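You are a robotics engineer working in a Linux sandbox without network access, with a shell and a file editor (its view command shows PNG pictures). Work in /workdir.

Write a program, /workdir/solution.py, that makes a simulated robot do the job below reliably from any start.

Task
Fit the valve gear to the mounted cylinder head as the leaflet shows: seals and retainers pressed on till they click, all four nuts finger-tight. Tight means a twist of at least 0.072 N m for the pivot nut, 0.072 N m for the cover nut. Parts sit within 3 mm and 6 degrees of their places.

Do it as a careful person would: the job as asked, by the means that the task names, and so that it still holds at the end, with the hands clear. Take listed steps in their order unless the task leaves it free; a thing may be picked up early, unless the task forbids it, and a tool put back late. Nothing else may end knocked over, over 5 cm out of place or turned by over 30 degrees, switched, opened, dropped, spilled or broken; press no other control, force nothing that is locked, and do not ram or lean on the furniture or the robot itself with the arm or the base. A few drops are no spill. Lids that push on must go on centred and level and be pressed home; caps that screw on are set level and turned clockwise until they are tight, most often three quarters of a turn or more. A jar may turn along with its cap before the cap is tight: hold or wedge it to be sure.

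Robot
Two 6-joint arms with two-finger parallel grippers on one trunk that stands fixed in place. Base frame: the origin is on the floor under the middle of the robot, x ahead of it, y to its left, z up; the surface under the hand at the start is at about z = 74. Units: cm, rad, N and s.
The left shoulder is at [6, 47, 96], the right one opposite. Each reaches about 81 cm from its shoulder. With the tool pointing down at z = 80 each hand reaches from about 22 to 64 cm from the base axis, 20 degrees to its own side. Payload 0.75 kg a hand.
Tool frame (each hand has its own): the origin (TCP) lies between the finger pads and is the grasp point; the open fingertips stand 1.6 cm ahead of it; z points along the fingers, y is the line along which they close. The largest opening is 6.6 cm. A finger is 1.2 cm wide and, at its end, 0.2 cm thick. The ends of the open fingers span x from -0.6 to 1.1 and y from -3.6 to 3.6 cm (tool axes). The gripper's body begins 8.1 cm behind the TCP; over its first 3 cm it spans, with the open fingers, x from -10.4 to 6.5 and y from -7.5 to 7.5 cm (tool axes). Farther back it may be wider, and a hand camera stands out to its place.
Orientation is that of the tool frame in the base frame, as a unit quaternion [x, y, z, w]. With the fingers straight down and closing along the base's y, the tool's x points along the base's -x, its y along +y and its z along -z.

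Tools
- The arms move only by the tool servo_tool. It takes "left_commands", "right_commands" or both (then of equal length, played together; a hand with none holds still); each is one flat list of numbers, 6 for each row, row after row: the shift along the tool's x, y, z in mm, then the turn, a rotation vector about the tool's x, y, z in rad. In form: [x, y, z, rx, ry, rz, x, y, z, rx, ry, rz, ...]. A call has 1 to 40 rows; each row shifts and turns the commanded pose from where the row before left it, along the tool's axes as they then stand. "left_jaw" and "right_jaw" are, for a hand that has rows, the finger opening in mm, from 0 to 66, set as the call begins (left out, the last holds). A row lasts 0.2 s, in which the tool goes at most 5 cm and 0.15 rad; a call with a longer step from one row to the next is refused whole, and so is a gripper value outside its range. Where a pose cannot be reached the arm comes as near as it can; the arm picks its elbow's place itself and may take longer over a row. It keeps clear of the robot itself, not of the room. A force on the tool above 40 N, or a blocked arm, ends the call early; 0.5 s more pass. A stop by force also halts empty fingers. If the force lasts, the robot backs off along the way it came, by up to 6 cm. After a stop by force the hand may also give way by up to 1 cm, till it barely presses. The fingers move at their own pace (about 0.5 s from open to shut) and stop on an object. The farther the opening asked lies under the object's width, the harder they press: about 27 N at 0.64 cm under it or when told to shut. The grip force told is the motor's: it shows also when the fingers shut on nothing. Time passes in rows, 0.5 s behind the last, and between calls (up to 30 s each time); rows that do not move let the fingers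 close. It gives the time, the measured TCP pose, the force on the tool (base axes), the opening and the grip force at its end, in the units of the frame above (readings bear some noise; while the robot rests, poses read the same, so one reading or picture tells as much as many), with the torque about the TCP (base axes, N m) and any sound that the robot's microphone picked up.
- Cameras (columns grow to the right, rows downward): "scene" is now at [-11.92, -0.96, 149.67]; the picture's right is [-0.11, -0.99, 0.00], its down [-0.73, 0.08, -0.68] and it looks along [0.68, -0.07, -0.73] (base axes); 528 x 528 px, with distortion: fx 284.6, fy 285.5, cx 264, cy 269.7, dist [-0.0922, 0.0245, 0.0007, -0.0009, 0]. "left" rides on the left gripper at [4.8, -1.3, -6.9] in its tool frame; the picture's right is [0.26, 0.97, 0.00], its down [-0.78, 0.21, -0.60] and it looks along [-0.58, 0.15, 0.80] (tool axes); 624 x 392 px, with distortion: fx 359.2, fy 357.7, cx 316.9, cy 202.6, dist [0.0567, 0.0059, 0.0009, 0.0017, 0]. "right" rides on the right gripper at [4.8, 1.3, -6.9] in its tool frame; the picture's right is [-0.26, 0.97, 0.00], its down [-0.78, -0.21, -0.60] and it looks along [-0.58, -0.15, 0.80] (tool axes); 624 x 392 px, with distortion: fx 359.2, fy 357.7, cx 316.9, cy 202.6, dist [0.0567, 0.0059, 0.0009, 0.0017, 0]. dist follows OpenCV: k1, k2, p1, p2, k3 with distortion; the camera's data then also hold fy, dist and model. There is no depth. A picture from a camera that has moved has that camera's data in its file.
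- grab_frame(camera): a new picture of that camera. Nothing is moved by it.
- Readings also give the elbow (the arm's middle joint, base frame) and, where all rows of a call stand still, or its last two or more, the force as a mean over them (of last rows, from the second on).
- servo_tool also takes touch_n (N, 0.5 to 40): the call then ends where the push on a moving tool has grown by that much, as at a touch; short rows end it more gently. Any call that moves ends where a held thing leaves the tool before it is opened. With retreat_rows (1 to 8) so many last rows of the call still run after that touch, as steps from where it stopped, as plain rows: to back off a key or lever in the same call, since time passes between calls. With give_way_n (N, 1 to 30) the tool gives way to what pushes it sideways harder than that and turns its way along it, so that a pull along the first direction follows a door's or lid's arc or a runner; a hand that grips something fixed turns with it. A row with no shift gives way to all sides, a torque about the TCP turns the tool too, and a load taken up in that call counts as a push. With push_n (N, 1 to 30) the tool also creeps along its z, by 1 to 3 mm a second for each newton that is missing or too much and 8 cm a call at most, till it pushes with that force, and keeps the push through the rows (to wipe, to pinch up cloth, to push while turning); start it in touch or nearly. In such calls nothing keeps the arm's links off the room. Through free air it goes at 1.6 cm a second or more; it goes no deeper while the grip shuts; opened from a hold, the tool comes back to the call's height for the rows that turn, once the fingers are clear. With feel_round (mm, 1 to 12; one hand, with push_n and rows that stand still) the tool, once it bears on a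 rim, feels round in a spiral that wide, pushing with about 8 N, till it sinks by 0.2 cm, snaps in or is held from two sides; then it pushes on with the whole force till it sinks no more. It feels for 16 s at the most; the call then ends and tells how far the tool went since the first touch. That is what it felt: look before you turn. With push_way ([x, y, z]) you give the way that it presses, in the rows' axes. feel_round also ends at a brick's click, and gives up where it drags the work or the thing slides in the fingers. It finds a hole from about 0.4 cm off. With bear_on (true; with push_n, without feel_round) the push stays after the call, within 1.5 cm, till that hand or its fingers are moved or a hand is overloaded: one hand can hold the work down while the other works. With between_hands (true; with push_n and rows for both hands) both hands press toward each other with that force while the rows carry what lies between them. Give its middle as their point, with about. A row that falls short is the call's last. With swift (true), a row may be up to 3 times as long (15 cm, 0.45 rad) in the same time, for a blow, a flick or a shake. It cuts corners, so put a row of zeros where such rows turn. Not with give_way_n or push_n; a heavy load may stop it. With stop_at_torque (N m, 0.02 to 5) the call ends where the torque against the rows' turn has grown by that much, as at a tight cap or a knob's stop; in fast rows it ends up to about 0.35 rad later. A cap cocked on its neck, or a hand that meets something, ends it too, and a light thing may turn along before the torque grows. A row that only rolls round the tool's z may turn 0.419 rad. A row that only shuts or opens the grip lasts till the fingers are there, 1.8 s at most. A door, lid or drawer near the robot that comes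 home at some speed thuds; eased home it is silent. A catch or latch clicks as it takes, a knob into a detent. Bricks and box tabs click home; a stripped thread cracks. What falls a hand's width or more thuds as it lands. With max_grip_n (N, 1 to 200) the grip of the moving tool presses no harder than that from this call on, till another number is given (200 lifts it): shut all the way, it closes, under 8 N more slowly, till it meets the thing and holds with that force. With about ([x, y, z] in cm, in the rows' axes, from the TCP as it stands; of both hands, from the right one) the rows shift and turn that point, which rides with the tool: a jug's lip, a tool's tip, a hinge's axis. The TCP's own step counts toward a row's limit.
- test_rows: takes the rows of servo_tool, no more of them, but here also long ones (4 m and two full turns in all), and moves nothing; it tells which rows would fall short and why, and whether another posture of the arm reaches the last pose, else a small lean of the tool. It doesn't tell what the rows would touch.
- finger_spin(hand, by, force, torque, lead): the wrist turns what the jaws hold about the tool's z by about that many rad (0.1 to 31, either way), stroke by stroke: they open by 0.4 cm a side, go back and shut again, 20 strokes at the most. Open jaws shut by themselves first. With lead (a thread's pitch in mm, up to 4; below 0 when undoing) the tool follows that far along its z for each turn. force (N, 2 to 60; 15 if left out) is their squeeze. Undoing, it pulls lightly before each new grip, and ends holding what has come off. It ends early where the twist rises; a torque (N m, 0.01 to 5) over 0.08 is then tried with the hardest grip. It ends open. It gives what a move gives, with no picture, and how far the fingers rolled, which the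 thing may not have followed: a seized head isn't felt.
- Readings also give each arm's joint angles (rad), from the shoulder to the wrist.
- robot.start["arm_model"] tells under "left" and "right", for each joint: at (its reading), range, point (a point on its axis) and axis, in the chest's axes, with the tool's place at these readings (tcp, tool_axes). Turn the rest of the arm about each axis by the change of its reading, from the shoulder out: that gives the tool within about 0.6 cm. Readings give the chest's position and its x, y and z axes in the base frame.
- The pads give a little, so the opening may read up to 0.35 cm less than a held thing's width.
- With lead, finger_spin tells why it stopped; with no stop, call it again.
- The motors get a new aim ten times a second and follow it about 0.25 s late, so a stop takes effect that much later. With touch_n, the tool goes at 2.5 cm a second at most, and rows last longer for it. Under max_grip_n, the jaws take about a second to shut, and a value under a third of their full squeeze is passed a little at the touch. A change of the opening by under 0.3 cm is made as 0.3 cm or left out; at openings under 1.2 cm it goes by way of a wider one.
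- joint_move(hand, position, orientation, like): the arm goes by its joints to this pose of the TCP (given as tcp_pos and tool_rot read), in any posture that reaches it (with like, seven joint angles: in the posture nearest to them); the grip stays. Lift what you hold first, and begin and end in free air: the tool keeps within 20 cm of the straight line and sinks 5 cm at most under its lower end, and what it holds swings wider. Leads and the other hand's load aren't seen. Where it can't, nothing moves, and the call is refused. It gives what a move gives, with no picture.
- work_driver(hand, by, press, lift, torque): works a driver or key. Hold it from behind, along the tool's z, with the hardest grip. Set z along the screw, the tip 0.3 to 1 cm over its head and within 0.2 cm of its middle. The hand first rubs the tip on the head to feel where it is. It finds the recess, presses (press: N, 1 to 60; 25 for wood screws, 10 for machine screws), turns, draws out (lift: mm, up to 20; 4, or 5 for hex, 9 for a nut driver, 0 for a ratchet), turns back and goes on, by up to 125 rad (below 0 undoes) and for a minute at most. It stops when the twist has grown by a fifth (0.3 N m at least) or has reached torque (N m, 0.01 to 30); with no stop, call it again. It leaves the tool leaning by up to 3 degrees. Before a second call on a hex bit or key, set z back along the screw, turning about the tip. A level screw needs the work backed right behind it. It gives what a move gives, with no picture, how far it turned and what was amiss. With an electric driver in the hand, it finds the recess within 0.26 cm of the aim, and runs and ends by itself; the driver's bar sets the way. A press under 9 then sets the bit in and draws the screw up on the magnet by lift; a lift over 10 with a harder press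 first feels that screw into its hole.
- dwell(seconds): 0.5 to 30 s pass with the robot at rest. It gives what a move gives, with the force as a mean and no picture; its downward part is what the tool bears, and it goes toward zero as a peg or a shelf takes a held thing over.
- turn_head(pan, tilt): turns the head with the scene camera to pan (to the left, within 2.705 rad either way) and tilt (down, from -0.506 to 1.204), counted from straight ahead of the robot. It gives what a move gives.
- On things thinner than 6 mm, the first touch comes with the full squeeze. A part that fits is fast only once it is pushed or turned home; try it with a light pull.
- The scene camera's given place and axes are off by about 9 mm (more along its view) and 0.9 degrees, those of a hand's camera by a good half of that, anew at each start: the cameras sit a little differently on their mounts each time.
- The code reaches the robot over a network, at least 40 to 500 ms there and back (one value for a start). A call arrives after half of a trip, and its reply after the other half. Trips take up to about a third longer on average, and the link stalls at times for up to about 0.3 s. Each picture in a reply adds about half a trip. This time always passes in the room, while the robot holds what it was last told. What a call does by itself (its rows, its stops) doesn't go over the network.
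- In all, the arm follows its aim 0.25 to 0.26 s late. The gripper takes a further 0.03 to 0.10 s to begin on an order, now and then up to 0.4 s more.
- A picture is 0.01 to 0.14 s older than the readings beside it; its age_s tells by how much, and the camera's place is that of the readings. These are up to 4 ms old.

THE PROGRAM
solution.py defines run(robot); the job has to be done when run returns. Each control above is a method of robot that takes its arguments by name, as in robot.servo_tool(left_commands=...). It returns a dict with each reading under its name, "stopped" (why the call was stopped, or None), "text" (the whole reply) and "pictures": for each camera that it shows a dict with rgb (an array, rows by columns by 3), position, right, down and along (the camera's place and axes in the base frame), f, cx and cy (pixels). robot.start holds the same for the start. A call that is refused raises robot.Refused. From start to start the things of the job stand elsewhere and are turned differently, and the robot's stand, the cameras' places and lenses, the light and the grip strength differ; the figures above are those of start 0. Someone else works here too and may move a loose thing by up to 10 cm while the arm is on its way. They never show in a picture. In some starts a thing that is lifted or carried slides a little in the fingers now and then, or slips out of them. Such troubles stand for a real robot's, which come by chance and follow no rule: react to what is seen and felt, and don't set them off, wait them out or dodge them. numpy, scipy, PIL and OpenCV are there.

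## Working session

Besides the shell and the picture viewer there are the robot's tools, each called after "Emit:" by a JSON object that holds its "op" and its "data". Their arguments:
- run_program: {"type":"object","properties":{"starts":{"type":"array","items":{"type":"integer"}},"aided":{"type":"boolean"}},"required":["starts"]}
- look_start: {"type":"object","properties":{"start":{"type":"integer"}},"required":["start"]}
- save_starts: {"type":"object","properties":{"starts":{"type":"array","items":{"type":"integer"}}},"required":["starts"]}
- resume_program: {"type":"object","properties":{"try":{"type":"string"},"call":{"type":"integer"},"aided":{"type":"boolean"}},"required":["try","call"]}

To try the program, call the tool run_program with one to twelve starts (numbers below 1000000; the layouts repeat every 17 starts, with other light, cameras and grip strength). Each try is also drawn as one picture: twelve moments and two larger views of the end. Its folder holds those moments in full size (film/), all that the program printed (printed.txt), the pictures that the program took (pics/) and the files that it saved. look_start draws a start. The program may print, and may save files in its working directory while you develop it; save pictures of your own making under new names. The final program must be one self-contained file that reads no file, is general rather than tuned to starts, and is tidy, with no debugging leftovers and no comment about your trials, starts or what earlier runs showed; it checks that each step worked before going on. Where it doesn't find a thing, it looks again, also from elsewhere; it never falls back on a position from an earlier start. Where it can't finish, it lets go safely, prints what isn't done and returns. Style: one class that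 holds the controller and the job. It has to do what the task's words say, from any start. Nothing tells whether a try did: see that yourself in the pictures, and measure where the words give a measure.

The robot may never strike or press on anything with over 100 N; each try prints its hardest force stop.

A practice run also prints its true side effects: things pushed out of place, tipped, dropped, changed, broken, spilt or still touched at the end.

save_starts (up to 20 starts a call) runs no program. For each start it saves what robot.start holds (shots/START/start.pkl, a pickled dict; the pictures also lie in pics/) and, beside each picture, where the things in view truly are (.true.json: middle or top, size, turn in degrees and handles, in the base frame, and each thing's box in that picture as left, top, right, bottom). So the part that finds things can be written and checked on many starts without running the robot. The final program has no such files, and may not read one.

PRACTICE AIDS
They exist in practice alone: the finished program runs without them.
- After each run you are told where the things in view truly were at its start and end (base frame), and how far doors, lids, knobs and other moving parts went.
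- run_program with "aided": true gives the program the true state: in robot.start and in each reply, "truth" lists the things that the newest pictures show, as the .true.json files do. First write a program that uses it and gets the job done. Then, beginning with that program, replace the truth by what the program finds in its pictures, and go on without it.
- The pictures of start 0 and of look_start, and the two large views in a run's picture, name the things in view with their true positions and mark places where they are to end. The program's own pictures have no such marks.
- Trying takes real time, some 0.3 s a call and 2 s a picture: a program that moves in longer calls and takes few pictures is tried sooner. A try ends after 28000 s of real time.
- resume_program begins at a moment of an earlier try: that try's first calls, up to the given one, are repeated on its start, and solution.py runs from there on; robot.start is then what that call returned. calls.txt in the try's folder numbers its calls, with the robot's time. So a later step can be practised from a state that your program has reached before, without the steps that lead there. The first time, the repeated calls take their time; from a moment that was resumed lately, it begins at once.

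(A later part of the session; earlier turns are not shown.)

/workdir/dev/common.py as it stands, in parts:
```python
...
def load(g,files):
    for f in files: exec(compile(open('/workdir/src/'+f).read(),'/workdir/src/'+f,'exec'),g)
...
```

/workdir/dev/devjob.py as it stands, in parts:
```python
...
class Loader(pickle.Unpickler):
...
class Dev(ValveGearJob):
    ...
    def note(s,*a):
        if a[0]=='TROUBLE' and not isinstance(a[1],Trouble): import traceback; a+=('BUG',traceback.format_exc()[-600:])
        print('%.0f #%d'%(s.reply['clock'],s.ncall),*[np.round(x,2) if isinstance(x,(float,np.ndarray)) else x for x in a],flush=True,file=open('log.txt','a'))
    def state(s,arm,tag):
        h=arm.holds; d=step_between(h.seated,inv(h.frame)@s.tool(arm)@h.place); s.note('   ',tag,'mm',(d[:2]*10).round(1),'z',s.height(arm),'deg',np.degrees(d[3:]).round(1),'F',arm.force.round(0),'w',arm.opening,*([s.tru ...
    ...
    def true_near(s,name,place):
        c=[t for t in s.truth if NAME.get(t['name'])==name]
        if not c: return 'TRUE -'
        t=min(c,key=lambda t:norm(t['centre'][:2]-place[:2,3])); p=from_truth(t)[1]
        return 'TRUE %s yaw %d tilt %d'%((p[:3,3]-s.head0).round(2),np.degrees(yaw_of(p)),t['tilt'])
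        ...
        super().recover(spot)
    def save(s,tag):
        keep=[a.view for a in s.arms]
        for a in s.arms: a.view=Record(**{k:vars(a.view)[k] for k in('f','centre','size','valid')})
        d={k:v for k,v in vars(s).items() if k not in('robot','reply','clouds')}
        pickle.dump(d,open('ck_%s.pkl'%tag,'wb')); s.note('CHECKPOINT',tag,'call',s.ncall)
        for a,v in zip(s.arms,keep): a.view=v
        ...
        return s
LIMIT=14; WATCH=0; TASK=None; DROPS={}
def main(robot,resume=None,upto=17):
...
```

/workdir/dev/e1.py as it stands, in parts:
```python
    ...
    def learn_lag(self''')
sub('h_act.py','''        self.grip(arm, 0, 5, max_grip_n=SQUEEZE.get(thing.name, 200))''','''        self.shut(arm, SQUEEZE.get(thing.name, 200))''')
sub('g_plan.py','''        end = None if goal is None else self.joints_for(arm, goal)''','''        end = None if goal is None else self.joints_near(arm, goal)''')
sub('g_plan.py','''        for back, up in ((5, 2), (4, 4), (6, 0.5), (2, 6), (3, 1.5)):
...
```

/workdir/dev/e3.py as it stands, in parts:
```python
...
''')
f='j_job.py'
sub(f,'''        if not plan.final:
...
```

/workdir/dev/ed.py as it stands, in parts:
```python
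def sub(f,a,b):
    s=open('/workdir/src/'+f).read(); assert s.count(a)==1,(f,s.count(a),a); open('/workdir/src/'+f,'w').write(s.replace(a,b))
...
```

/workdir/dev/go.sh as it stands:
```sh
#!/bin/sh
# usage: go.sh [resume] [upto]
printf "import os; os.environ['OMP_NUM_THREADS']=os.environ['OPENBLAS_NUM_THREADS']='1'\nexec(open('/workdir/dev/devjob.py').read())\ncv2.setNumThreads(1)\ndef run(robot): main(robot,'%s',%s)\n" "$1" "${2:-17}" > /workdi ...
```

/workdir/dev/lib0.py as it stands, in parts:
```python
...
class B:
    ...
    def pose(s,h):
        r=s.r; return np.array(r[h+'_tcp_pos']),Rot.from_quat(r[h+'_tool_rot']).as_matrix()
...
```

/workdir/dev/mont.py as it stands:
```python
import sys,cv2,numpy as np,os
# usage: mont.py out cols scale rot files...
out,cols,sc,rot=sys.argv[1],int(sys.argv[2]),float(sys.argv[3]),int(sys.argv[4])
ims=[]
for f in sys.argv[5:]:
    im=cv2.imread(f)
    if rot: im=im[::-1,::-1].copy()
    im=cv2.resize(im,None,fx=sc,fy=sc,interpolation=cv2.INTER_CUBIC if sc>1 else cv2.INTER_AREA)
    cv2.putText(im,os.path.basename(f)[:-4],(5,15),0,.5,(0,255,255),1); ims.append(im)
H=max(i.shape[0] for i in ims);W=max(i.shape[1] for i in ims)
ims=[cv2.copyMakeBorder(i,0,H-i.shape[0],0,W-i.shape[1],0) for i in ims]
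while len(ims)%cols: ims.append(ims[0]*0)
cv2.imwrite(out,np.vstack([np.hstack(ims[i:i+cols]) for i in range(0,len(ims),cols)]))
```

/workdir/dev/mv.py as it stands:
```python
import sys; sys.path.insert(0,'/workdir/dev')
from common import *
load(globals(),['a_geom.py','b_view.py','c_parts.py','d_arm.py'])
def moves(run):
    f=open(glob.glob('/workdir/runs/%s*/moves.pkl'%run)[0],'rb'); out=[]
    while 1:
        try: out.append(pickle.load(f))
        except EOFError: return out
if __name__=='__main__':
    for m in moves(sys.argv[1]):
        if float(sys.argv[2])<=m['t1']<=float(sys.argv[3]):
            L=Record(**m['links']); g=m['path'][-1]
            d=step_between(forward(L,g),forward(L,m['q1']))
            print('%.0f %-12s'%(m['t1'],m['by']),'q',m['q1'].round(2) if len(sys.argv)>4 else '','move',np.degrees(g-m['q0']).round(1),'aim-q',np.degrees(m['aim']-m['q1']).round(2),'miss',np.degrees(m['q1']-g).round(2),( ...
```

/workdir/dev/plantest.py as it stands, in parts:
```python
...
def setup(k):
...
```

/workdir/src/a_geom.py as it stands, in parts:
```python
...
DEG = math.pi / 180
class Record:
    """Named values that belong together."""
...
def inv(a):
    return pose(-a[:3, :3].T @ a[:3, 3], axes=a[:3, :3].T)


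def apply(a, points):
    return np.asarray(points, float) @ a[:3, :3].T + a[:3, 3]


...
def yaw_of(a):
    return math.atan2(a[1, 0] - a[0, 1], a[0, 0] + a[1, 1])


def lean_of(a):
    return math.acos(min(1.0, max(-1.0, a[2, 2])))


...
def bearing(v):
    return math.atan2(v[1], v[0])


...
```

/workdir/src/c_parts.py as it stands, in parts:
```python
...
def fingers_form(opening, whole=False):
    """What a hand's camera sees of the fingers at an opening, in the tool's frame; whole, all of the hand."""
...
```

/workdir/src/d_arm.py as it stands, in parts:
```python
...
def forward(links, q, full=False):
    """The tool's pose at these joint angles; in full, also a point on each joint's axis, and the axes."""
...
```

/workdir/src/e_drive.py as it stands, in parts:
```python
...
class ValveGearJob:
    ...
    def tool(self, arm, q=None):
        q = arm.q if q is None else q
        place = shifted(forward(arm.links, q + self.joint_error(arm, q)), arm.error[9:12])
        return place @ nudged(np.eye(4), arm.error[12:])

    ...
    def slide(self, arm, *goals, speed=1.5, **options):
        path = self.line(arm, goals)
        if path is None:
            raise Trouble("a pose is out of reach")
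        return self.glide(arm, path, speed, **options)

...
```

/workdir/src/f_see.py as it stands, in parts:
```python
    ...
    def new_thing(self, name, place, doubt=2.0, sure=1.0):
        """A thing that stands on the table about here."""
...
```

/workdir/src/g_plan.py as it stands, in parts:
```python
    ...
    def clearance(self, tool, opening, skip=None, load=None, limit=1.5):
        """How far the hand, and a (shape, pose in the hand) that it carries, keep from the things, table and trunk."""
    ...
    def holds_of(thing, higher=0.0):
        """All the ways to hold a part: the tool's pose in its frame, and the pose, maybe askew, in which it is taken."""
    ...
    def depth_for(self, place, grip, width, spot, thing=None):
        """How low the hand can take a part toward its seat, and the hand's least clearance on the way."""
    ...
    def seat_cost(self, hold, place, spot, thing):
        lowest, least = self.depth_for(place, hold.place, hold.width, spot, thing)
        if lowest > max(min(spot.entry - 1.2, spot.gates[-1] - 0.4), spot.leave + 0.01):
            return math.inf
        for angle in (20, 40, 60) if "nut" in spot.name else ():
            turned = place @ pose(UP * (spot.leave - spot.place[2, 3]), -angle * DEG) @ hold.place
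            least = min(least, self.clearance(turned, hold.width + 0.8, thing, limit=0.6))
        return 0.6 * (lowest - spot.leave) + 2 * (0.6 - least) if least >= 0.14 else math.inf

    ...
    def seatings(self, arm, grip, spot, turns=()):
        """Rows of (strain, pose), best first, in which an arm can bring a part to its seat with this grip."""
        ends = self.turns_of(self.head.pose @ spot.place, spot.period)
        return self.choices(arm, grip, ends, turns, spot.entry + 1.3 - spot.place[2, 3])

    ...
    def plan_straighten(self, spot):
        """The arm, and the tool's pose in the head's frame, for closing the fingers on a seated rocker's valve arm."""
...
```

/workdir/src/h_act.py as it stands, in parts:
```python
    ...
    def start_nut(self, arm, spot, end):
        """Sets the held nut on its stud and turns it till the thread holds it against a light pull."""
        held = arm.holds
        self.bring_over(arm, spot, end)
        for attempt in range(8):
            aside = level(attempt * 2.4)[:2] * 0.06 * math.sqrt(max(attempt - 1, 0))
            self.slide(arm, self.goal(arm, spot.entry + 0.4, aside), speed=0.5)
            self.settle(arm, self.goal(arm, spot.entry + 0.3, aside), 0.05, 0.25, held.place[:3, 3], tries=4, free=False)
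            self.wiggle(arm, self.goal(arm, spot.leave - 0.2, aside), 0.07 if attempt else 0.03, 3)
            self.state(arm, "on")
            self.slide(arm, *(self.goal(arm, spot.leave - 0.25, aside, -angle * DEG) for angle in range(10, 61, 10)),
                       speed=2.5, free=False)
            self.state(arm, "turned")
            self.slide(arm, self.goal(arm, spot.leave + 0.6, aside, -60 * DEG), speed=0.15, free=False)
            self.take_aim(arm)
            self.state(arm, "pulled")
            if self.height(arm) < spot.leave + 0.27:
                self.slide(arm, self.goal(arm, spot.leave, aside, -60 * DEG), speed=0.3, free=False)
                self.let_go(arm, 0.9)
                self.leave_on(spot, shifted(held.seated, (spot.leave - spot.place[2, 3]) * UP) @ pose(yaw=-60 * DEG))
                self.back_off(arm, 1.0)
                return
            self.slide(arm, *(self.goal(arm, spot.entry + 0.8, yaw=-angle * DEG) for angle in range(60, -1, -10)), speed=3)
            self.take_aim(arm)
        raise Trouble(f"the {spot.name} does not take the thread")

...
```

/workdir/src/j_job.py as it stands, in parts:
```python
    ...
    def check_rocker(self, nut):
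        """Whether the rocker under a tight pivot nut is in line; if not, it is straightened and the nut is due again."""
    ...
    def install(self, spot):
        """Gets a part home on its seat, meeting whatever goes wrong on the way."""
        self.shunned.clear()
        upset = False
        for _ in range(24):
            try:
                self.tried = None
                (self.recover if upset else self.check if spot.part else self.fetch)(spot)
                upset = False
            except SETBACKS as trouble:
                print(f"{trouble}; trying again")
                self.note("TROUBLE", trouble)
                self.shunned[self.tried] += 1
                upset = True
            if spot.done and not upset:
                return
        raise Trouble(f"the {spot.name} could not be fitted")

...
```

```bash
cd /workdir; cat /tmp/mv.py; cat > /tmp/w15.py <<'E'
import os; os.environ['OMP_NUM_THREADS']='1'
import sys,re; sys.path.insert(0,'/workdir/dev'); exec(open('/workdir/dev/devjob.py').read())
run=sys.argv[1]
def moves(run):
    f=open('/workdir/runs/%s/moves.pkl'%run,'rb'); out=[]
    while 1:
        try: out.append(Loader(f).load())
        except EOFError: return out
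M=moves(run)
for spec in sys.argv[2:]:
    k,t0,t1=map(int,spec.split(','))
    d=pickle.load(open('/workdir/runs/%s/v%03d.pkl'%(run,k),'rb')); tool=d['pose']@inv(d['mount']); T=d['things']
    g=[p for n,p in T if n=='gasket'][0]; print('gasket',g[:3,3],'normal',g[:3,2],[ (t['centre'],t['tilt'],t['foot_top_z']) for t in d['truth'] if 'gasket' in t['name']],'head z',[p[2,3] for n,p in T if n=='head'])
    for m in M:
        if t0<=m['t0']<t1:
            L=Record(**m['links']); C=tool@inv(forward(L,d['q']))
            got,goal=C@forward(L,m['q1']),C@forward(L,m['path'][-1])
            low=lambda T:apply(T,fingers_form(2.0).corners)[:,2].min()-74
            print('  %.0f'%m['t0'],m['by'],'goal low %.2f got low %.2f'%(low(goal),low(got)),'tip in gasket',apply(inv(g)@got,[0,0,1.6]),m['ok'])
E
python3 /tmp/w15.py 054_start137 168,1878,1892 172,1936,1945 176,1989,1997; python3 dev/mont.py /tmp/m.jpg 3 0.55 0 runs/054_start137/v168.jpg runs/054_start137/v172.jpg runs/054_start137/v176.jpg runs/054_start137/v169.jpg runs/054_start137/v173.jpg runs/054_start137/v177.jpg
```

```text
import sys; sys.path.insert(0,'/workdir/dev')
exec(open('/workdir/dev/devjob.py').read())
def moves(run):
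    f=open('/workdir/runs/%s/moves.pkl'%run,'rb'); out=[]
    while 1:
        try: out.append(Loader(f).load())
        except EOFError: return out
run=sys.argv[1]; t0,t1=map(float,sys.argv[3:5])
J=Dev.resume(Record(start={'clock':0}),'/workdir/runs/%s/ck_%s.pkl'%(run,sys.argv[2]))
for t in J.things: print(t.name,t.pose[:3,3].round(2),end='; ')
print()
for m in moves(run):
    if t0<m['t0']<t1:
        arm=[a for a in J.arms if a.name==m['arm']][0]
        def tip(q): T=J.tool(arm,q); return (apply(T,[0,0,1.6])).round(2), round(bearing(T[:3,2])/DEG), round(180-lean_of(T)/DEG)
        print('%.0f'%m['t0'],m['arm'],m['by'],len(m['path']),'goal',*tip(m['path'][-1]),'got',*tip(m['q1']),m['ok'])
gasket [54.26  5.27 74.53] normal [0.01 0.07 1.  ] [([53.8, 5.7, 74.6], 4, [74.0, 75.2])] head z [np.float64(74.01397419226193)]
  1878 pick goal low 0.43 got low 0.66 tip in gasket [-4.34  3.25  0.41] True
  1880 settle goal low 0.03 got low 0.10 tip in gasket [-4.28  3.44 -0.15] True
  1881 settle goal low 0.03 got low 0.08 tip in gasket [-4.53  3.75 -0.16] True
  1882 settle goal low 0.03 got low 0.11 tip in gasket [-4.36  3.48 -0.13] True
  1883 settle goal low 0.03 got low 0.20 tip in gasket [-4.34  3.39 -0.05] True
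  1884 settle goal low 0.03 got low 0.34 tip in gasket [-4.47  3.48  0.09] True
  1885 settle goal low 0.03 got low 0.47 tip in gasket [-4.27  3.28  0.22] True
  1885 settle goal low 0.03 got low -0.09 tip in gasket [-4.42  3.44 -0.34] True
gasket [54.35  4.58 74.46] normal [0.01 0.07 1.  ] [([53.9, 5.0, 74.6], 4, [74.0, 75.2])] head z [np.float64(74.01343842737425)]
  1936 pick goal low 0.40 got low 0.42 tip in gasket [ 3.98 -4.1   0.35] True
  1938 settle goal low -0.00 got low -0.08 tip in gasket [ 4.05 -4.13 -0.16] True
  1939 pick goal low -0.20 got low -0.11 tip in gasket [ 4.04 -4.15 -0.18] True
gasket [54.6   4.34 74.5 ] normal [0.02 0.07 1.  ] [([54.2, 4.7, 74.6], 4, [74.0, 75.2])] head z [np.float64(74.01539345523716)]
  1989 pick goal low 0.39 got low 0.31 tip in gasket [ 4.09 -4.17  0.23] True
  1991 settle goal low -0.01 got low -0.09 tip in gasket [ 4.12 -4.24 -0.17] True
  1992 pick goal low -0.20 got low -0.08 tip in gasket [ 4.11 -4.25 -0.17] True
  1995 pick goal low 1.76 got low 2.00 tip in gasket [ 4.06 -4.04  1.9 ] True
  1997 travel goal low 16.56 got low 16.50 tip in gasket [ 11.15 -19.9   17.49] True
```

View /tmp/m.jpg

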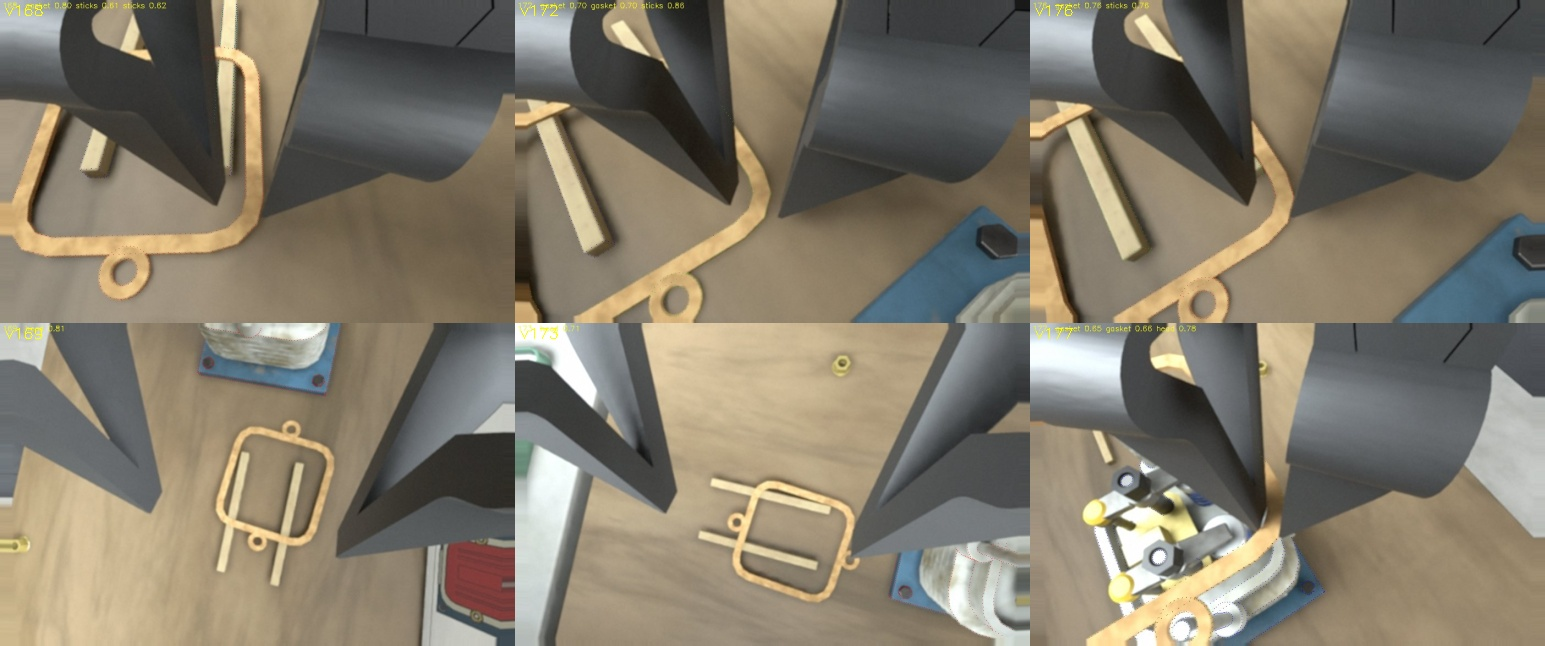

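```bash
cd /workdir; for f in runs/0[2-5]*/log.txt; do g=$(grep "gripped gasket" $f | awk '{printf "%s/%s ",$5,$6}'); [ -n "$g" ] && { s=${f#*start}; s=${s%%[/_]*}; echo "$(echo $f | cut -c6-20) L$((s%17)) $g $(grep 'PLAN gasket' $f | tail -1 | cut -d']' -f2-)"; }; done | cut -c1-150
```

```text
028_start37/log L3 0.62/19.2   right t40 B c4.8 at[-4.7 -2.3] h91>89 
028_start39/log L5 0.82/0.0 1.06/0.1 1.12/0.1 0.92/0.0 0.99/0.1   right t0 A c1.2 at[-4.7  0. ] h93>-90 
028_start43/log L9 0.61/7.8   right t20 B c3.5 at[-4.7 -2.3] h85>91 
028_start44/log L10 0.59/8.0   right t10 B c3.0 at[-4.7  0. ] h90>90 
028_start50/log L16 0.58/7.7   right t20 B c2.9 at[-4.7 -2.3] h89>91 
028_start51/log L0 0.61/6.4   right t0 A c1.3 at[-4.7  0. ] h-92>-90 
036_start51/log L0 0.58/8.4   right t0 A c1.3 at[-4.7  0. ] h-92>-90 
037_start51/log L0 0.61/6.6   right t0 A c1.9 at[-4.7 -2.3] h88>90 
038_start51/log L0 0.58/16.5   right t0 A c1.9 at[-4.7 -2.3] h88>90 
039_start51/log L0 0.61/5.7 0.61/7.8   right t0 B c2.2 at[-4.7 -2.3] h-30>-90 
040_start44/log L10 0.59/8.2   right t45 B c7.1 at[-4.7 -2.3] h91>90 
041_start39/log L5 0.0/11.3 0.59/8.7   right t0 B c1.6 at[-2.3 -4.8] h-170>0 
045_start69/log L1 0.65/17.6   left t20 A c9.9 at[ 3.4 -4.6] h16>15 
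045_start70/log L2 0.6/7.8   right t35 B c6.0 at[ 4.5 -3.5] h79>75 
045_start73/log L5 0.63/6.8 0.72/17.4 0.74/12.6   right t0 A c2.0 at[-4.1 -4.2] h-110>135 
045_start75/log L7 0.0/16.8 0.59/5.8   right t0 A c3.4 at[-4.7 -2.3] h-85>90 
045_start77/log L9 0.62/7.7   right t20 A c3.6 at[-4.7 -2.3] h85>91 
045_start81/log L13 0.62/8.6   right t30 A c4.1 at[-4.7 -2.3] h87>90 
045_start82/log L14 0.61/5.4   right t0 B c1.9 at[-4.7 -2.3] h94>-90 
045_start84/log L16 0.64/7.7   right t25 A c3.3 at[-4.7 -2.3] h89>91 
047_start85/log L0 0.59/7.8   right t0 B c1.9 at[-4.7 -2.3] h-92>-90 
047_start86/log L1 0.0/0.1 0.59/8.5   left t5 A c3.5 at[-4.7  2.3] h-91>-90 
047_start87/log L2 0.7/6.4   right t35 A c8.1 at[ 4.5 -3.5] h79>75 
047_start88/log L3 0.64/18.1   right t40 A c5.0 at[-4.7 -2.3] h91>89 
047_start89/log L4 0.65/19.6 0.62/14.4 0.62/17.2 0.7/7.2 0.62/21.1 0.6/7.9 0.0/26.4   left t0 B c2.0 at[-4.7  2.3] h17>91 
047_start90/log L5 0.75/13.0 0.0/12.1 0.69/22.3   right t0 A c2.7 at[-4.5 -3.5] h-136>105 
047_start91/log L6 0.74/5.1   left t45 A c8.6 at[-4.5 -3.5] h-70>-75 
047_start92/log L7 0.6/6.8   right t0 B c2.6 at[-4.7 -2.3] h-85>-90 
047_start95/log L10 0.59/7.2   right t5 A c3.1 at[-4.7 -2.3] h90>90 
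047_start96/log L11 0.59/7.4   right t10 A c2.5 at[-4.7 -2.3] h-90>90 
048_start87/log L2 0.6/22.0   right t35 A c6.0 at[ 4.5 -3.5] h78>75 
048_start89/log L4 0.72/18.5   right t40 A c4.5 at[ 3.4 -4.6] h18>16 
048_start96/log L11 0.59/7.5   right t10 A c1.6 at[-4.7 -2.3] h-90>90 
049_start102/lo L0 0.61/8.1 0.61/3.1   right t15 A c3.3 at[-4.7 -2.3] h120>90 
049_start104/lo L2 0.59/8.0   left t25 A c1.5 at[-4.7  2.3] h-90>-90 
049_start111/lo L9 0.61/4.7 0.6/5.8   right t20 A c5.2 at[-4.7 -2.3] h-180>91 
053_start112/lo L10 0.6/7.4   right t5 A c3.4 at[-4.7 -2.3] h90>90 
053_start115/lo L13 0.66/11.2   right t30 A c4.3 at[-4.7 -2.3] h87>90 
053_start116/lo L14 0.59/7.1   right t0 A c1.9 at[-4.7 -2.3] h-86>90 
053_start117/lo L15 0.62/8.3   left t10 A c2.8 at[-4.7  2.3] h-89>-89 
053_start118/lo L16 0.59/6.9   right t25 A c2.9 at[-4.7 -2.3] h88>91 
053_start119/lo L0 0.61/7.6   right t5 B c2.9 at[-4.7 -2.3] h-93>-90 
053_start121/lo L2 0.63/20.9   right t35 A c7.7 at[ 4.5 -3.5] h79>75 
053_start123/lo L4 0.76/11.2   right t40 A c4.8 at[ 3.4 -4.6] h21>16 
053_start124/lo L5 0.61/6.9   right t5 A c4.5 at[-2.3 -4.8] h10>0 
053_start126/lo L7 0.6/7.6   right t5 B c2.9 at[-4.7 -2.3] h-85>-90 
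054_start137/lo L1 0.0/21.7 0.0/6.2 0.71/22.7   left t15 B c5.9 at[ 4.1 -4.2] h41>45 
054_start138/lo L2 0.69/4.7   right t35 A c8.0 at[ 4.5 -3.5] h79>75 
054_start143/lo L7 0.6/7.7   right t0 B c2.8 at[-4.7 -2.3] h-85>-90 
054_start144/lo L8 0.62/7.4   right t20 A c3.6 at[-4.7 -2.3] h83>90 
```

```bash
cd /workdir; python3 - <<'E'
import sys; sys.path.insert(0,'/workdir/dev')
from ed import *
sub('g_plan.py','''        for angle in (20, 40, 60) if "nut" in spot.name else ():
''','''        for angle in range(60, 0, -6) if "nut" in spot.name else ():
''')
sub('h_act.py','''            self.slide(arm, *(self.goal(arm, spot.leave - 0.25, aside, -angle * DEG) for angle in range(10, 61, 10)),
                       speed=2.5, free=False)
            self.state(arm, "turned")
            self.slide(arm, self.goal(arm, spot.leave + 0.6, aside, -60 * DEG), speed=0.15, free=False)
''','''            yaw = -60 * DEG
            if not self.slide(arm, *(self.goal(arm, spot.leave - 0.25, aside, yaw * k / 6) for k in range(1, 7)),
                              speed=2.5, free=False):
                yaw = yaw_of(inv(held.frame @ held.seated) @ self.tool(arm) @ held.place) + 12 * DEG
            self.state(arm, "turned")
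            self.slide(arm, self.goal(arm, spot.leave + 0.6, aside, yaw), speed=0.15, free=False)
''')
sub('h_act.py','''self.goal(arm, spot.leave, aside, -60 * DEG), speed=0.3''','''self.goal(arm, spot.leave, aside, yaw), speed=0.3''')
sub('h_act.py','''@ pose(yaw=-60 * DEG))''','''@ pose(yaw=yaw))''')
sub('h_act.py','''yaw=-angle * DEG) for angle in range(60, -1, -10)), speed=3)''','''yaw=yaw * k / 6) for k in range(6, -1, -1)), speed=3)''')
sub('j_job.py','for _ in range(24):','for _ in range(40):')
s=open('dev/devjob.py').read()
s=s.replace('''    def save(s,tag):''','''    def check_rocker(s,nut):
        if ASKEW and not getattr(nut,'skewed',0):
            nut.skewed=1; spot=s.seats[s.seats.index(nut)-2]; arm,grip=s.plan_straighten(spot); side=ASKEW*np.sign(nut.place[1,3])
            s.plan_straighten=lambda _:(arm,spot.place@pose(yaw=side*DEG)@inv(spot.place)@grip)
            try: s.straighten(spot)
            finally: del s.plan_straighten
        return super().check_rocker(nut)
    def straighten(s,spot):
        arm,grip=s.plan_straighten(spot); s.note('STRAIGHTEN',arm.name,round(180-lean_of(grip)/DEG),round(bearing(grip[:3,1])/DEG),s.true_near('rocker',s.head.pose@spot.place),s.true_near('pivot nut',s.head.pose@spot.place)); super().straighten(spot)
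    def save(s,tag):''').replace("LIMIT=14;","ASKEW=0; LIMIT=14;")
open('dev/devjob.py','w').write(s)
E
sh dev/go.sh; sed -i 's/^def run(robot): main/ASKEW=11\ndef run(robot): main/' solution.py; cat solution.py
(OMP_NUM_THREADS=1 timeout 500 python3 dev/plantest.py 2 3 9 > dev/o1.txt 2>&1 & OMP_NUM_THREADS=1 timeout 500 python3 dev/plantest.py 10 16 8 > dev/o2.txt 2>&1; wait); grep "==\|nut\|NONE" dev/o1.txt dev/o2.txt | cut -c1-220; rm -rf runs/00* runs/02*/v*.pkl runs/03*/v*.pkl
```

```text
import os; os.environ['OMP_NUM_THREADS']=os.environ['OPENBLAS_NUM_THREADS']='1'
exec(open('/workdir/dev/devjob.py').read())
cv2.setNumThreads(1)
ASKEW=11
def run(robot): main(robot,'',17)
dev/o1.txt:== layout 2 [55.  2.] 17 parts
dev/o2.txt:== layout 10 [55. -8.] 17 parts
```

```bash
cd /workdir; cat dev/o1.txt; tail -5 dev/plantest.py
```

```text
== layout 2 [55.  2.] 17 parts
Traceback (most recent call last):
  File "/workdir/dev/plantest.py", line 44, in <module>
    if spot.name in PRESSED: J.note=lambda *a:notes.append(a); notes=[]; J.shunned.clear(); J.plan_press(spot); out+=' PRESS %s h%d t%d c%.1f'%notes[0][1:]; worst=max(worst,notes[0][-1]+2); J.shunned.clear()
                                                                                                                     ~~~~~~~~~~~~~~~~~~~~~~~~~^~~~~~~~~~~~~
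TypeError: not enough arguments for format string
                if spot.name in PRESSED: J.note=lambda *a:notes.append(a); notes=[]; J.shunned.clear(); J.plan_press(spot); out+=' PRESS %s h%d t%d c%.1f'%notes[0][1:]; worst=max(worst,notes[0][-1]+2); J.shunned.clear()
                if 'nut' in spot.name: p=J.plan_strokes(spot,1.35); out+=' STROKES %s t%d %s %d'%(p.arm.name[0],round(p.tilt/DEG),'AB'[p.over],round((p.first-p.last)/DEG)); worst=max(worst,p.tilt/DEG/8)
            except Trouble as e: out+=str(e); worst=99
            if worst>4.5 or time.time()-t0>20: print('  %-9s %4.1fs'%(spot.name,time.time()-t0),at.round(1),out)
    print('  total %.0f s'%(time.time()-T0))
```

```bash
cd /workdir; for r in 137 144 138 143; do ls -l --time-style=+%H:%M:%S runs/054_start$r/{v001.jpg,log.txt,calls.txt} | awk '{printf "%s ",$6}'; echo; done; for r in 112 115 116 117 118; do ls -l --time-style=+%H:%M:%S runs/053_start$r/{v001.jpg,log.txt,calls.txt} | awk '{printf "%s ",$6}'; tail -1 runs/053_start$r/log.txt; done; nproc; free -g | head -2
sed -i "s/ PRESS %s h%d t%d c%.1f'%notes\[0\]\[1:\]; worst=max(worst,notes\[0\]\[-1\]+2)/ PRESS %s h%d t%d'%notes[0][1:]/" dev/plantest.py
(OMP_NUM_THREADS=1 timeout 200 python3 dev/plantest.py 2 3 9 > dev/o1.txt 2>&1 & OMP_NUM_THREADS=1 timeout 200 python3 dev/plantest.py 10 16 > dev/o2.txt 2>&1; wait); grep -h "==\|nut\|NONE\|total" dev/o1.txt dev/o2.txt | cut -c1-220
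```

```text
00:00:00 07:11:02 06:02:13 
00:00:00 07:17:04 06:02:07 
00:00:00 07:14:33 06:02:10 
00:00:00 07:07:18 06:02:14 
00:00:00 04:34:58 03:38:25 2218 #1086 cpu 284.75
00:00:00 04:24:34 03:36:46 1858 #805 cpu 223.02
00:00:00 04:56:30 03:36:53 2349 #979 cpu 924.26
00:00:00 04:42:32 03:36:53 2270 #883 cpu 535.88
00:00:00 04:31:37 03:38:25 2064 #985 cpu 217.18
2
               total        used        free      shared  buff/cache   available
Mem:               3           0           3           0           0           3
== layout 2 [55.  2.] 17 parts
  pivot nut  1.0s [-20.9  20.8]  NONE yaw -113 STROKES r t45 A 60
  pivot nut  4.2s [ 0.4 12.8]  [l t10 B c5.5 at[0. 0.] h-83>135 STAGE] [l t35 A c2.3 at[0. 0.] h75>-10 drop 0.8] STROKES l t40 A 60
  total 26 s
== layout 3 [55.  7.] 17 parts
  total 22 s
== layout 9 [55. -3.] 17 parts
  pivot nut  4.6s [ 12.6 -14.3]  [r t30 A c6.8 at[0. 0.] h2>-90 STAGE] [r t20 A c2.9 at[0. 0.] h-150>70 drop 0.8] STROKES l t50 A 60
  total 41 s
== layout 10 [55. -8.] 17 parts
  total 31 s
== layout 16 [55. -3.] 16 parts
  pivot nut  1.5s [-19.8   5.1]  [r t20 A c3.0 at[0. 0.] h40>70 drop 0.8] STROKES l t50 A 60
  total 29 s
```

```bash
cd /workdir; cat > /tmp/w16.py <<'E'
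import os; os.environ['OMP_NUM_THREADS']='1'
exec(open('/workdir/dev/plantest.py').read().split("if __name__")[0])
for k in map(int,sys.argv[1:]):
    J=setup(k); print('== layout',k,J.head.pose[:2,3])
    J.things=[t for t in J.things if t.name in('head','leaflet')]
    for i,spot in enumerate(J.seats):
        if 'nut' in spot.name:
            thing=J.new_thing(spot.name,pose([30,0,74])); res={}
            for arm in J.arms:
              for hold in J.holds_of(thing):
                for total in (60,45,30):
                  for strain,at in J.seatings(arm,hold.place,spot,[pose(UP,-a*DEG) for a in (total/2,total)]):
                    lowest,least=J.depth_for(at,hold.place,hold.width,spot,thing)
                    if lowest>spot.leave+.01: continue
                    for a,w in [(total,.8)]+[(a,.1) for a in range(6,total,6)]:
                        least=min(least,J.clearance(at@pose(UP*(spot.leave-spot.place[2,3]),-a*DEG)@hold.place,hold.width+w,thing,limit=.6))
                        if least<.14: break
                    if least>=.14: res.setdefault(total,[]).append((round(float(strain+hold.cost+2*(.6-least)),1),arm.name[0],round(180-lean_of(hold.place)/DEG),'AB'[hold.kind[3]],round(bearing((at@hold.place)[:3,2])/DEG),round(float(least),2)))
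            for t,v in res.items(): print(' ',spot.name,spot.place[1,3],t,len(v),sorted(v)[:4])
            if not res: print(' ',spot.name,'none')
        t=J.new_thing(spot.name,J.head.pose@spot.place); t.seat=spot; J.things.append(t)
E
(python3 /tmp/w16.py 2 3 > dev/o1.txt 2>&1 & python3 /tmp/w16.py 9 10 > dev/o2.txt 2>&1; wait); cat dev/o1.txt dev/o2.txt
```

```text
== layout 2 [55.  2.]
  pivot nut 2.2 45 13 [(1.2, 'l', 25, 'A', -20, 0.24), (1.5, 'l', 25, 'A', -10, 0.25), (1.6, 'l', 25, 'A', -30, 0.24), (2.1, 'r', 45, 'A', 70, 0.35)]
  pivot nut 2.2 30 43 [(1.2, 'l', 25, 'A', -30, 0.24), (1.2, 'l', 25, 'A', -20, 0.24), (1.5, 'l', 25, 'A', -40, 0.19), (1.5, 'l', 30, 'A', -50, 0.19)]
  pivot nut 2.2 60 2 [(1.5, 'l', 25, 'A', -10, 0.25), (2.1, 'l', 25, 'A', -20, 0.24)]
  pivot nut -2.2 45 16 [(1.2, 'l', 35, 'A', -20, 0.35), (1.4, 'l', 35, 'A', -30, 0.35), (1.6, 'l', 40, 'A', -30, 0.35), (1.7, 'l', 40, 'A', -20, 0.35)]
  pivot nut -2.2 30 46 [(1.2, 'l', 35, 'A', -40, 0.36), (1.2, 'l', 35, 'A', -30, 0.35), (1.2, 'l', 35, 'A', -20, 0.35), (1.4, 'l', 30, 'A', -30, 0.35)]
  pivot nut -2.2 60 3 [(1.8, 'l', 35, 'A', -10, 0.35), (1.9, 'l', 35, 'A', -20, 0.35), (2.9, 'l', 40, 'A', 0, 0.35)]
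  cover nut 5.7 45 68 [(1.0, 'l', 20, 'A', -20, 0.3), (1.1, 'l', 20, 'A', -10, 0.29), (1.1, 'l', 25, 'A', -30, 0.29), (1.1, 'l', 25, 'A', -20, 0.3)]
  cover nut 5.7 30 107 [(1.0, 'l', 20, 'A', -30, 0.29), (1.0, 'l', 20, 'A', -20, 0.3), (1.1, 'l', 20, 'A', -40, 0.3), (1.1, 'l', 20, 'A', -10, 0.3)]
  cover nut 5.7 60 27 [(1.1, 'l', 20, 'A', -10, 0.29), (1.1, 'l', 25, 'A', -20, 0.3), (1.1, 'l', 25, 'A', -10, 0.29), (1.1, 'l', 25, 'A', 0, 0.29)]
  cover nut -5.7 45 45 [(1.2, 'r', 30, 'A', 60, 0.3), (1.2, 'r', 30, 'A', 70, 0.3), (1.3, 'r', 30, 'A', 50, 0.3), (1.3, 'r', 35, 'A', 50, 0.3)]
  cover nut -5.7 30 80 [(1.2, 'r', 25, 'A', 50, 0.3), (1.2, 'r', 30, 'A', 40, 0.3), (1.2, 'r', 30, 'A', 50, 0.3), (1.2, 'r', 30, 'A', 60, 0.3)]
  cover nut -5.7 60 13 [(1.2, 'r', 30, 'A', 70, 0.3), (1.3, 'r', 35, 'A', 60, 0.3), (1.3, 'r', 35, 'A', 70, 0.3), (1.4, 'r', 35, 'A', 80, 0.3)]
== layout 3 [55.  7.]
  pivot nut 2.2 60 19 [(0.9, 'l', 20, 'A', -20, 0.36), (0.9, 'l', 20, 'A', -10, 0.36), (0.9, 'l', 20, 'A', 0, 0.36), (1.1, 'l', 15, 'A', -10, 0.36)]
  pivot nut 2.2 45 47 [(0.9, 'l', 15, 'A', -20, 0.36), (0.9, 'l', 20, 'A', -30, 0.36), (0.9, 'l', 20, 'A', -20, 0.36), (0.9, 'l', 20, 'A', -10, 0.36)]
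  pivot nut 2.2 30 77 [(0.9, 'l', 15, 'A', -30, 0.36), (0.9, 'l', 15, 'A', -20, 0.36), (0.9, 'l', 20, 'A', -50, 0.36), (0.9, 'l', 20, 'A', -40, 0.36)]
  pivot nut -2.2 45 46 [(1.0, 'l', 25, 'A', -20, 0.36), (1.1, 'l', 25, 'A', -10, 0.36), (1.1, 'l', 30, 'A', -30, 0.35), (1.1, 'l', 30, 'A', -20, 0.35)]
  pivot nut -2.2 30 77 [(1.0, 'l', 25, 'A', -40, 0.36), (1.0, 'l', 25, 'A', -30, 0.36), (1.0, 'l', 25, 'A', -20, 0.36), (1.1, 'l', 25, 'A', -10, 0.36)]
  pivot nut -2.2 60 13 [(1.1, 'l', 25, 'A', -10, 0.36), (1.1, 'l', 30, 'A', -20, 0.35), (1.1, 'l', 30, 'A', -10, 0.35), (1.2, 'l', 30, 'A', 0, 0.35)]
  cover nut 5.7 60 78 [(0.9, 'l', 15, 'A', -20, 0.3), (0.9, 'l', 15, 'A', -10, 0.3), (0.9, 'l', 15, 'A', 0, 0.3), (1.0, 'l', 10, 'A', -10, 0.3)]
  cover nut 5.7 45 130 [(0.9, 'l', 10, 'A', -20, 0.3), (0.9, 'l', 15, 'A', -30, 0.3), (0.9, 'l', 15, 'A', -20, 0.3), (0.9, 'l', 15, 'A', -10, 0.3)]
  cover nut 5.7 30 175 [(0.9, 'l', 10, 'A', -30, 0.3), (0.9, 'l', 10, 'A', -20, 0.3), (0.9, 'l', 15, 'A', -50, 0.3), (0.9, 'l', 15, 'A', -40, 0.3)]
  cover nut -5.7 30 78 [(1.2, 'l', 30, 'A', -30, 0.3), (1.3, 'l', 35, 'A', -40, 0.3), (1.3, 'l', 35, 'A', -30, 0.31), (1.3, 'l', 35, 'A', -20, 0.3)]
  cover nut -5.7 60 6 [(1.4, 'l', 35, 'A', -10, 0.3), (1.5, 'l', 35, 'A', -20, 0.3), (2.3, 'l', 40, 'A', -30, 0.31), (2.4, 'l', 30, 'A', -10, 0.3)]
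  cover nut -5.7 45 41 [(1.3, 'l', 35, 'A', -30, 0.31), (1.3, 'l', 35, 'A', -20, 0.3), (1.4, 'l', 30, 'A', -20, 0.3), (1.4, 'l', 35, 'A', -10, 0.3)]
== layout 9 [55. -3.]
  pivot nut 2.2 60 5 [(1.3, 'r', 35, 'A', 70, 0.35), (1.6, 'r', 35, 'A', 80, 0.35), (2.2, 'r', 30, 'A', 70, 0.35), (2.5, 'r', 35, 'A', 60, 0.35)]
  pivot nut 2.2 45 19 [(1.2, 'r', 35, 'A', 60, 0.35), (1.2, 'r', 35, 'A', 70, 0.35), (1.6, 'r', 30, 'A', 60, 0.35), (1.6, 'r', 35, 'A', 50, 0.36)]
  pivot nut 2.2 30 44 [(1.2, 'r', 30, 'A', 60, 0.35), (1.2, 'r', 35, 'A', 50, 0.36), (1.2, 'r', 35, 'A', 60, 0.35), (1.2, 'r', 35, 'A', 70, 0.35)]
  pivot nut -2.2 30 53 [(1.1, 'r', 25, 'A', 50, 0.26), (1.1, 'r', 30, 'A', 30, 0.35), (1.2, 'r', 20, 'A', 50, 0.36), (1.2, 'r', 35, 'A', 30, 0.34)]
  pivot nut -2.2 45 21 [(1.2, 'r', 25, 'A', 60, 0.25), (1.3, 'r', 25, 'A', 50, 0.26), (1.3, 'r', 25, 'A', 70, 0.24), (1.4, 'r', 20, 'A', 60, 0.36)]
  pivot nut -2.2 60 4 [(1.3, 'r', 25, 'A', 70, 0.24), (1.6, 'r', 25, 'A', 60, 0.25), (1.7, 'r', 25, 'A', 80, 0.26), (2.2, 'r', 20, 'A', 70, 0.36)]
  cover nut 5.7 45 40 [(1.2, 'l', 30, 'A', -20, 0.3), (1.3, 'l', 30, 'A', -30, 0.3), (1.3, 'l', 35, 'A', -30, 0.3), (1.3, 'l', 35, 'A', -20, 0.3)]
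  cover nut 5.7 30 84 [(1.2, 'l', 30, 'A', -40, 0.3), (1.2, 'l', 30, 'A', -30, 0.3), (1.2, 'l', 30, 'A', -20, 0.3), (1.3, 'l', 35, 'A', -50, 0.3)]
  cover nut 5.7 60 12 [(1.3, 'l', 35, 'A', -20, 0.3), (1.3, 'l', 35, 'A', -10, 0.3), (1.4, 'l', 30, 'A', -10, 0.3), (1.6, 'l', 35, 'A', 0, 0.3)]
  cover nut -5.7 30 119 [(1.0, 'r', 20, 'A', 40, 0.3), (1.0, 'r', 20, 'A', 50, 0.3), (1.0, 'r', 20, 'A', 60, 0.29), (1.0, 'r', 20, 'A', 70, 0.3)]
  cover nut -5.7 60 38 [(1.0, 'r', 20, 'A', 70, 0.29), (1.1, 'r', 20, 'A', 60, 0.29), (1.1, 'r', 25, 'A', 50, 0.3), (1.1, 'r', 25, 'A', 60, 0.29)]
  cover nut -5.7 45 80 [(1.0, 'r', 20, 'A', 50, 0.3), (1.0, 'r', 20, 'A', 60, 0.29), (1.0, 'r', 20, 'A', 70, 0.29), (1.1, 'r', 25, 'A', 40, 0.3)]
== layout 10 [55. -8.]
  pivot nut 2.2 60 17 [(1.0, 'r', 25, 'A', 70, 0.36), (1.1, 'r', 30, 'A', 60, 0.35), (1.1, 'r', 30, 'A', 70, 0.35), (1.1, 'r', 30, 'A', 80, 0.35)]
  pivot nut 2.2 45 53 [(1.0, 'r', 25, 'A', 50, 0.36), (1.0, 'r', 25, 'A', 60, 0.36), (1.0, 'r', 25, 'A', 70, 0.36), (1.1, 'r', 30, 'A', 40, 0.36)]
  pivot nut 2.2 30 84 [(1.0, 'r', 20, 'A', 50, 0.36), (1.0, 'r', 25, 'A', 40, 0.36), (1.0, 'r', 25, 'A', 50, 0.36), (1.0, 'r', 25, 'A', 60, 0.36)]
  pivot nut -2.2 45 60 [(0.8, 'r', 15, 'A', 50, 0.36), (0.8, 'r', 15, 'A', 60, 0.36), (0.9, 'r', 15, 'A', 70, 0.36), (0.9, 'r', 20, 'A', 40, 0.36)]
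  pivot nut -2.2 30 89 [(0.8, 'r', 15, 'A', 40, 0.36), (0.8, 'r', 15, 'A', 50, 0.36), (0.8, 'r', 15, 'A', 60, 0.36), (0.9, 'r', 15, 'A', 30, 0.36)]
  pivot nut -2.2 60 27 [(0.9, 'r', 15, 'A', 60, 0.36), (0.9, 'r', 15, 'A', 70, 0.36), (0.9, 'r', 20, 'A', 50, 0.36), (0.9, 'r', 20, 'A', 60, 0.36)]
  cover nut 5.7 45 38 [(1.2, 'r', 30, 'A', 60, 0.3), (1.3, 'r', 30, 'A', 70, 0.3), (1.3, 'r', 35, 'A', 50, 0.3), (1.3, 'r', 35, 'A', 60, 0.3)]
  cover nut 5.7 30 81 [(1.2, 'r', 30, 'A', 50, 0.3), (1.2, 'r', 30, 'A', 60, 0.3), (1.3, 'r', 30, 'A', 70, 0.31), (1.3, 'r', 35, 'A', 40, 0.3)]
  cover nut 5.7 60 10 [(1.3, 'r', 35, 'A', 70, 0.3), (1.4, 'r', 30, 'A', 70, 0.3), (1.4, 'r', 35, 'A', 80, 0.3), (1.6, 'r', 35, 'A', 60, 0.3)]
  cover nut -5.7 60 83 [(0.8, 'r', 10, 'A', 60, 0.3), (0.9, 'r', 10, 'A', 50, 0.3), (0.9, 'r', 10, 'A', 70, 0.3), (0.9, 'r', 15, 'A', 40, 0.3)]
  cover nut -5.7 45 144 [(0.8, 'r', 10, 'A', 50, 0.3), (0.8, 'r', 10, 'A', 60, 0.3), (0.9, 'r', 10, 'A', 40, 0.3), (0.9, 'r', 10, 'A', 70, 0.3)]
  cover nut -5.7 30 187 [(0.8, 'r', 10, 'A', 30, 0.3), (0.8, 'r', 10, 'A', 40, 0.3), (0.8, 'r', 10, 'A', 50, 0.3), (0.8, 'r', 10, 'A', 60, 0.3)]
```

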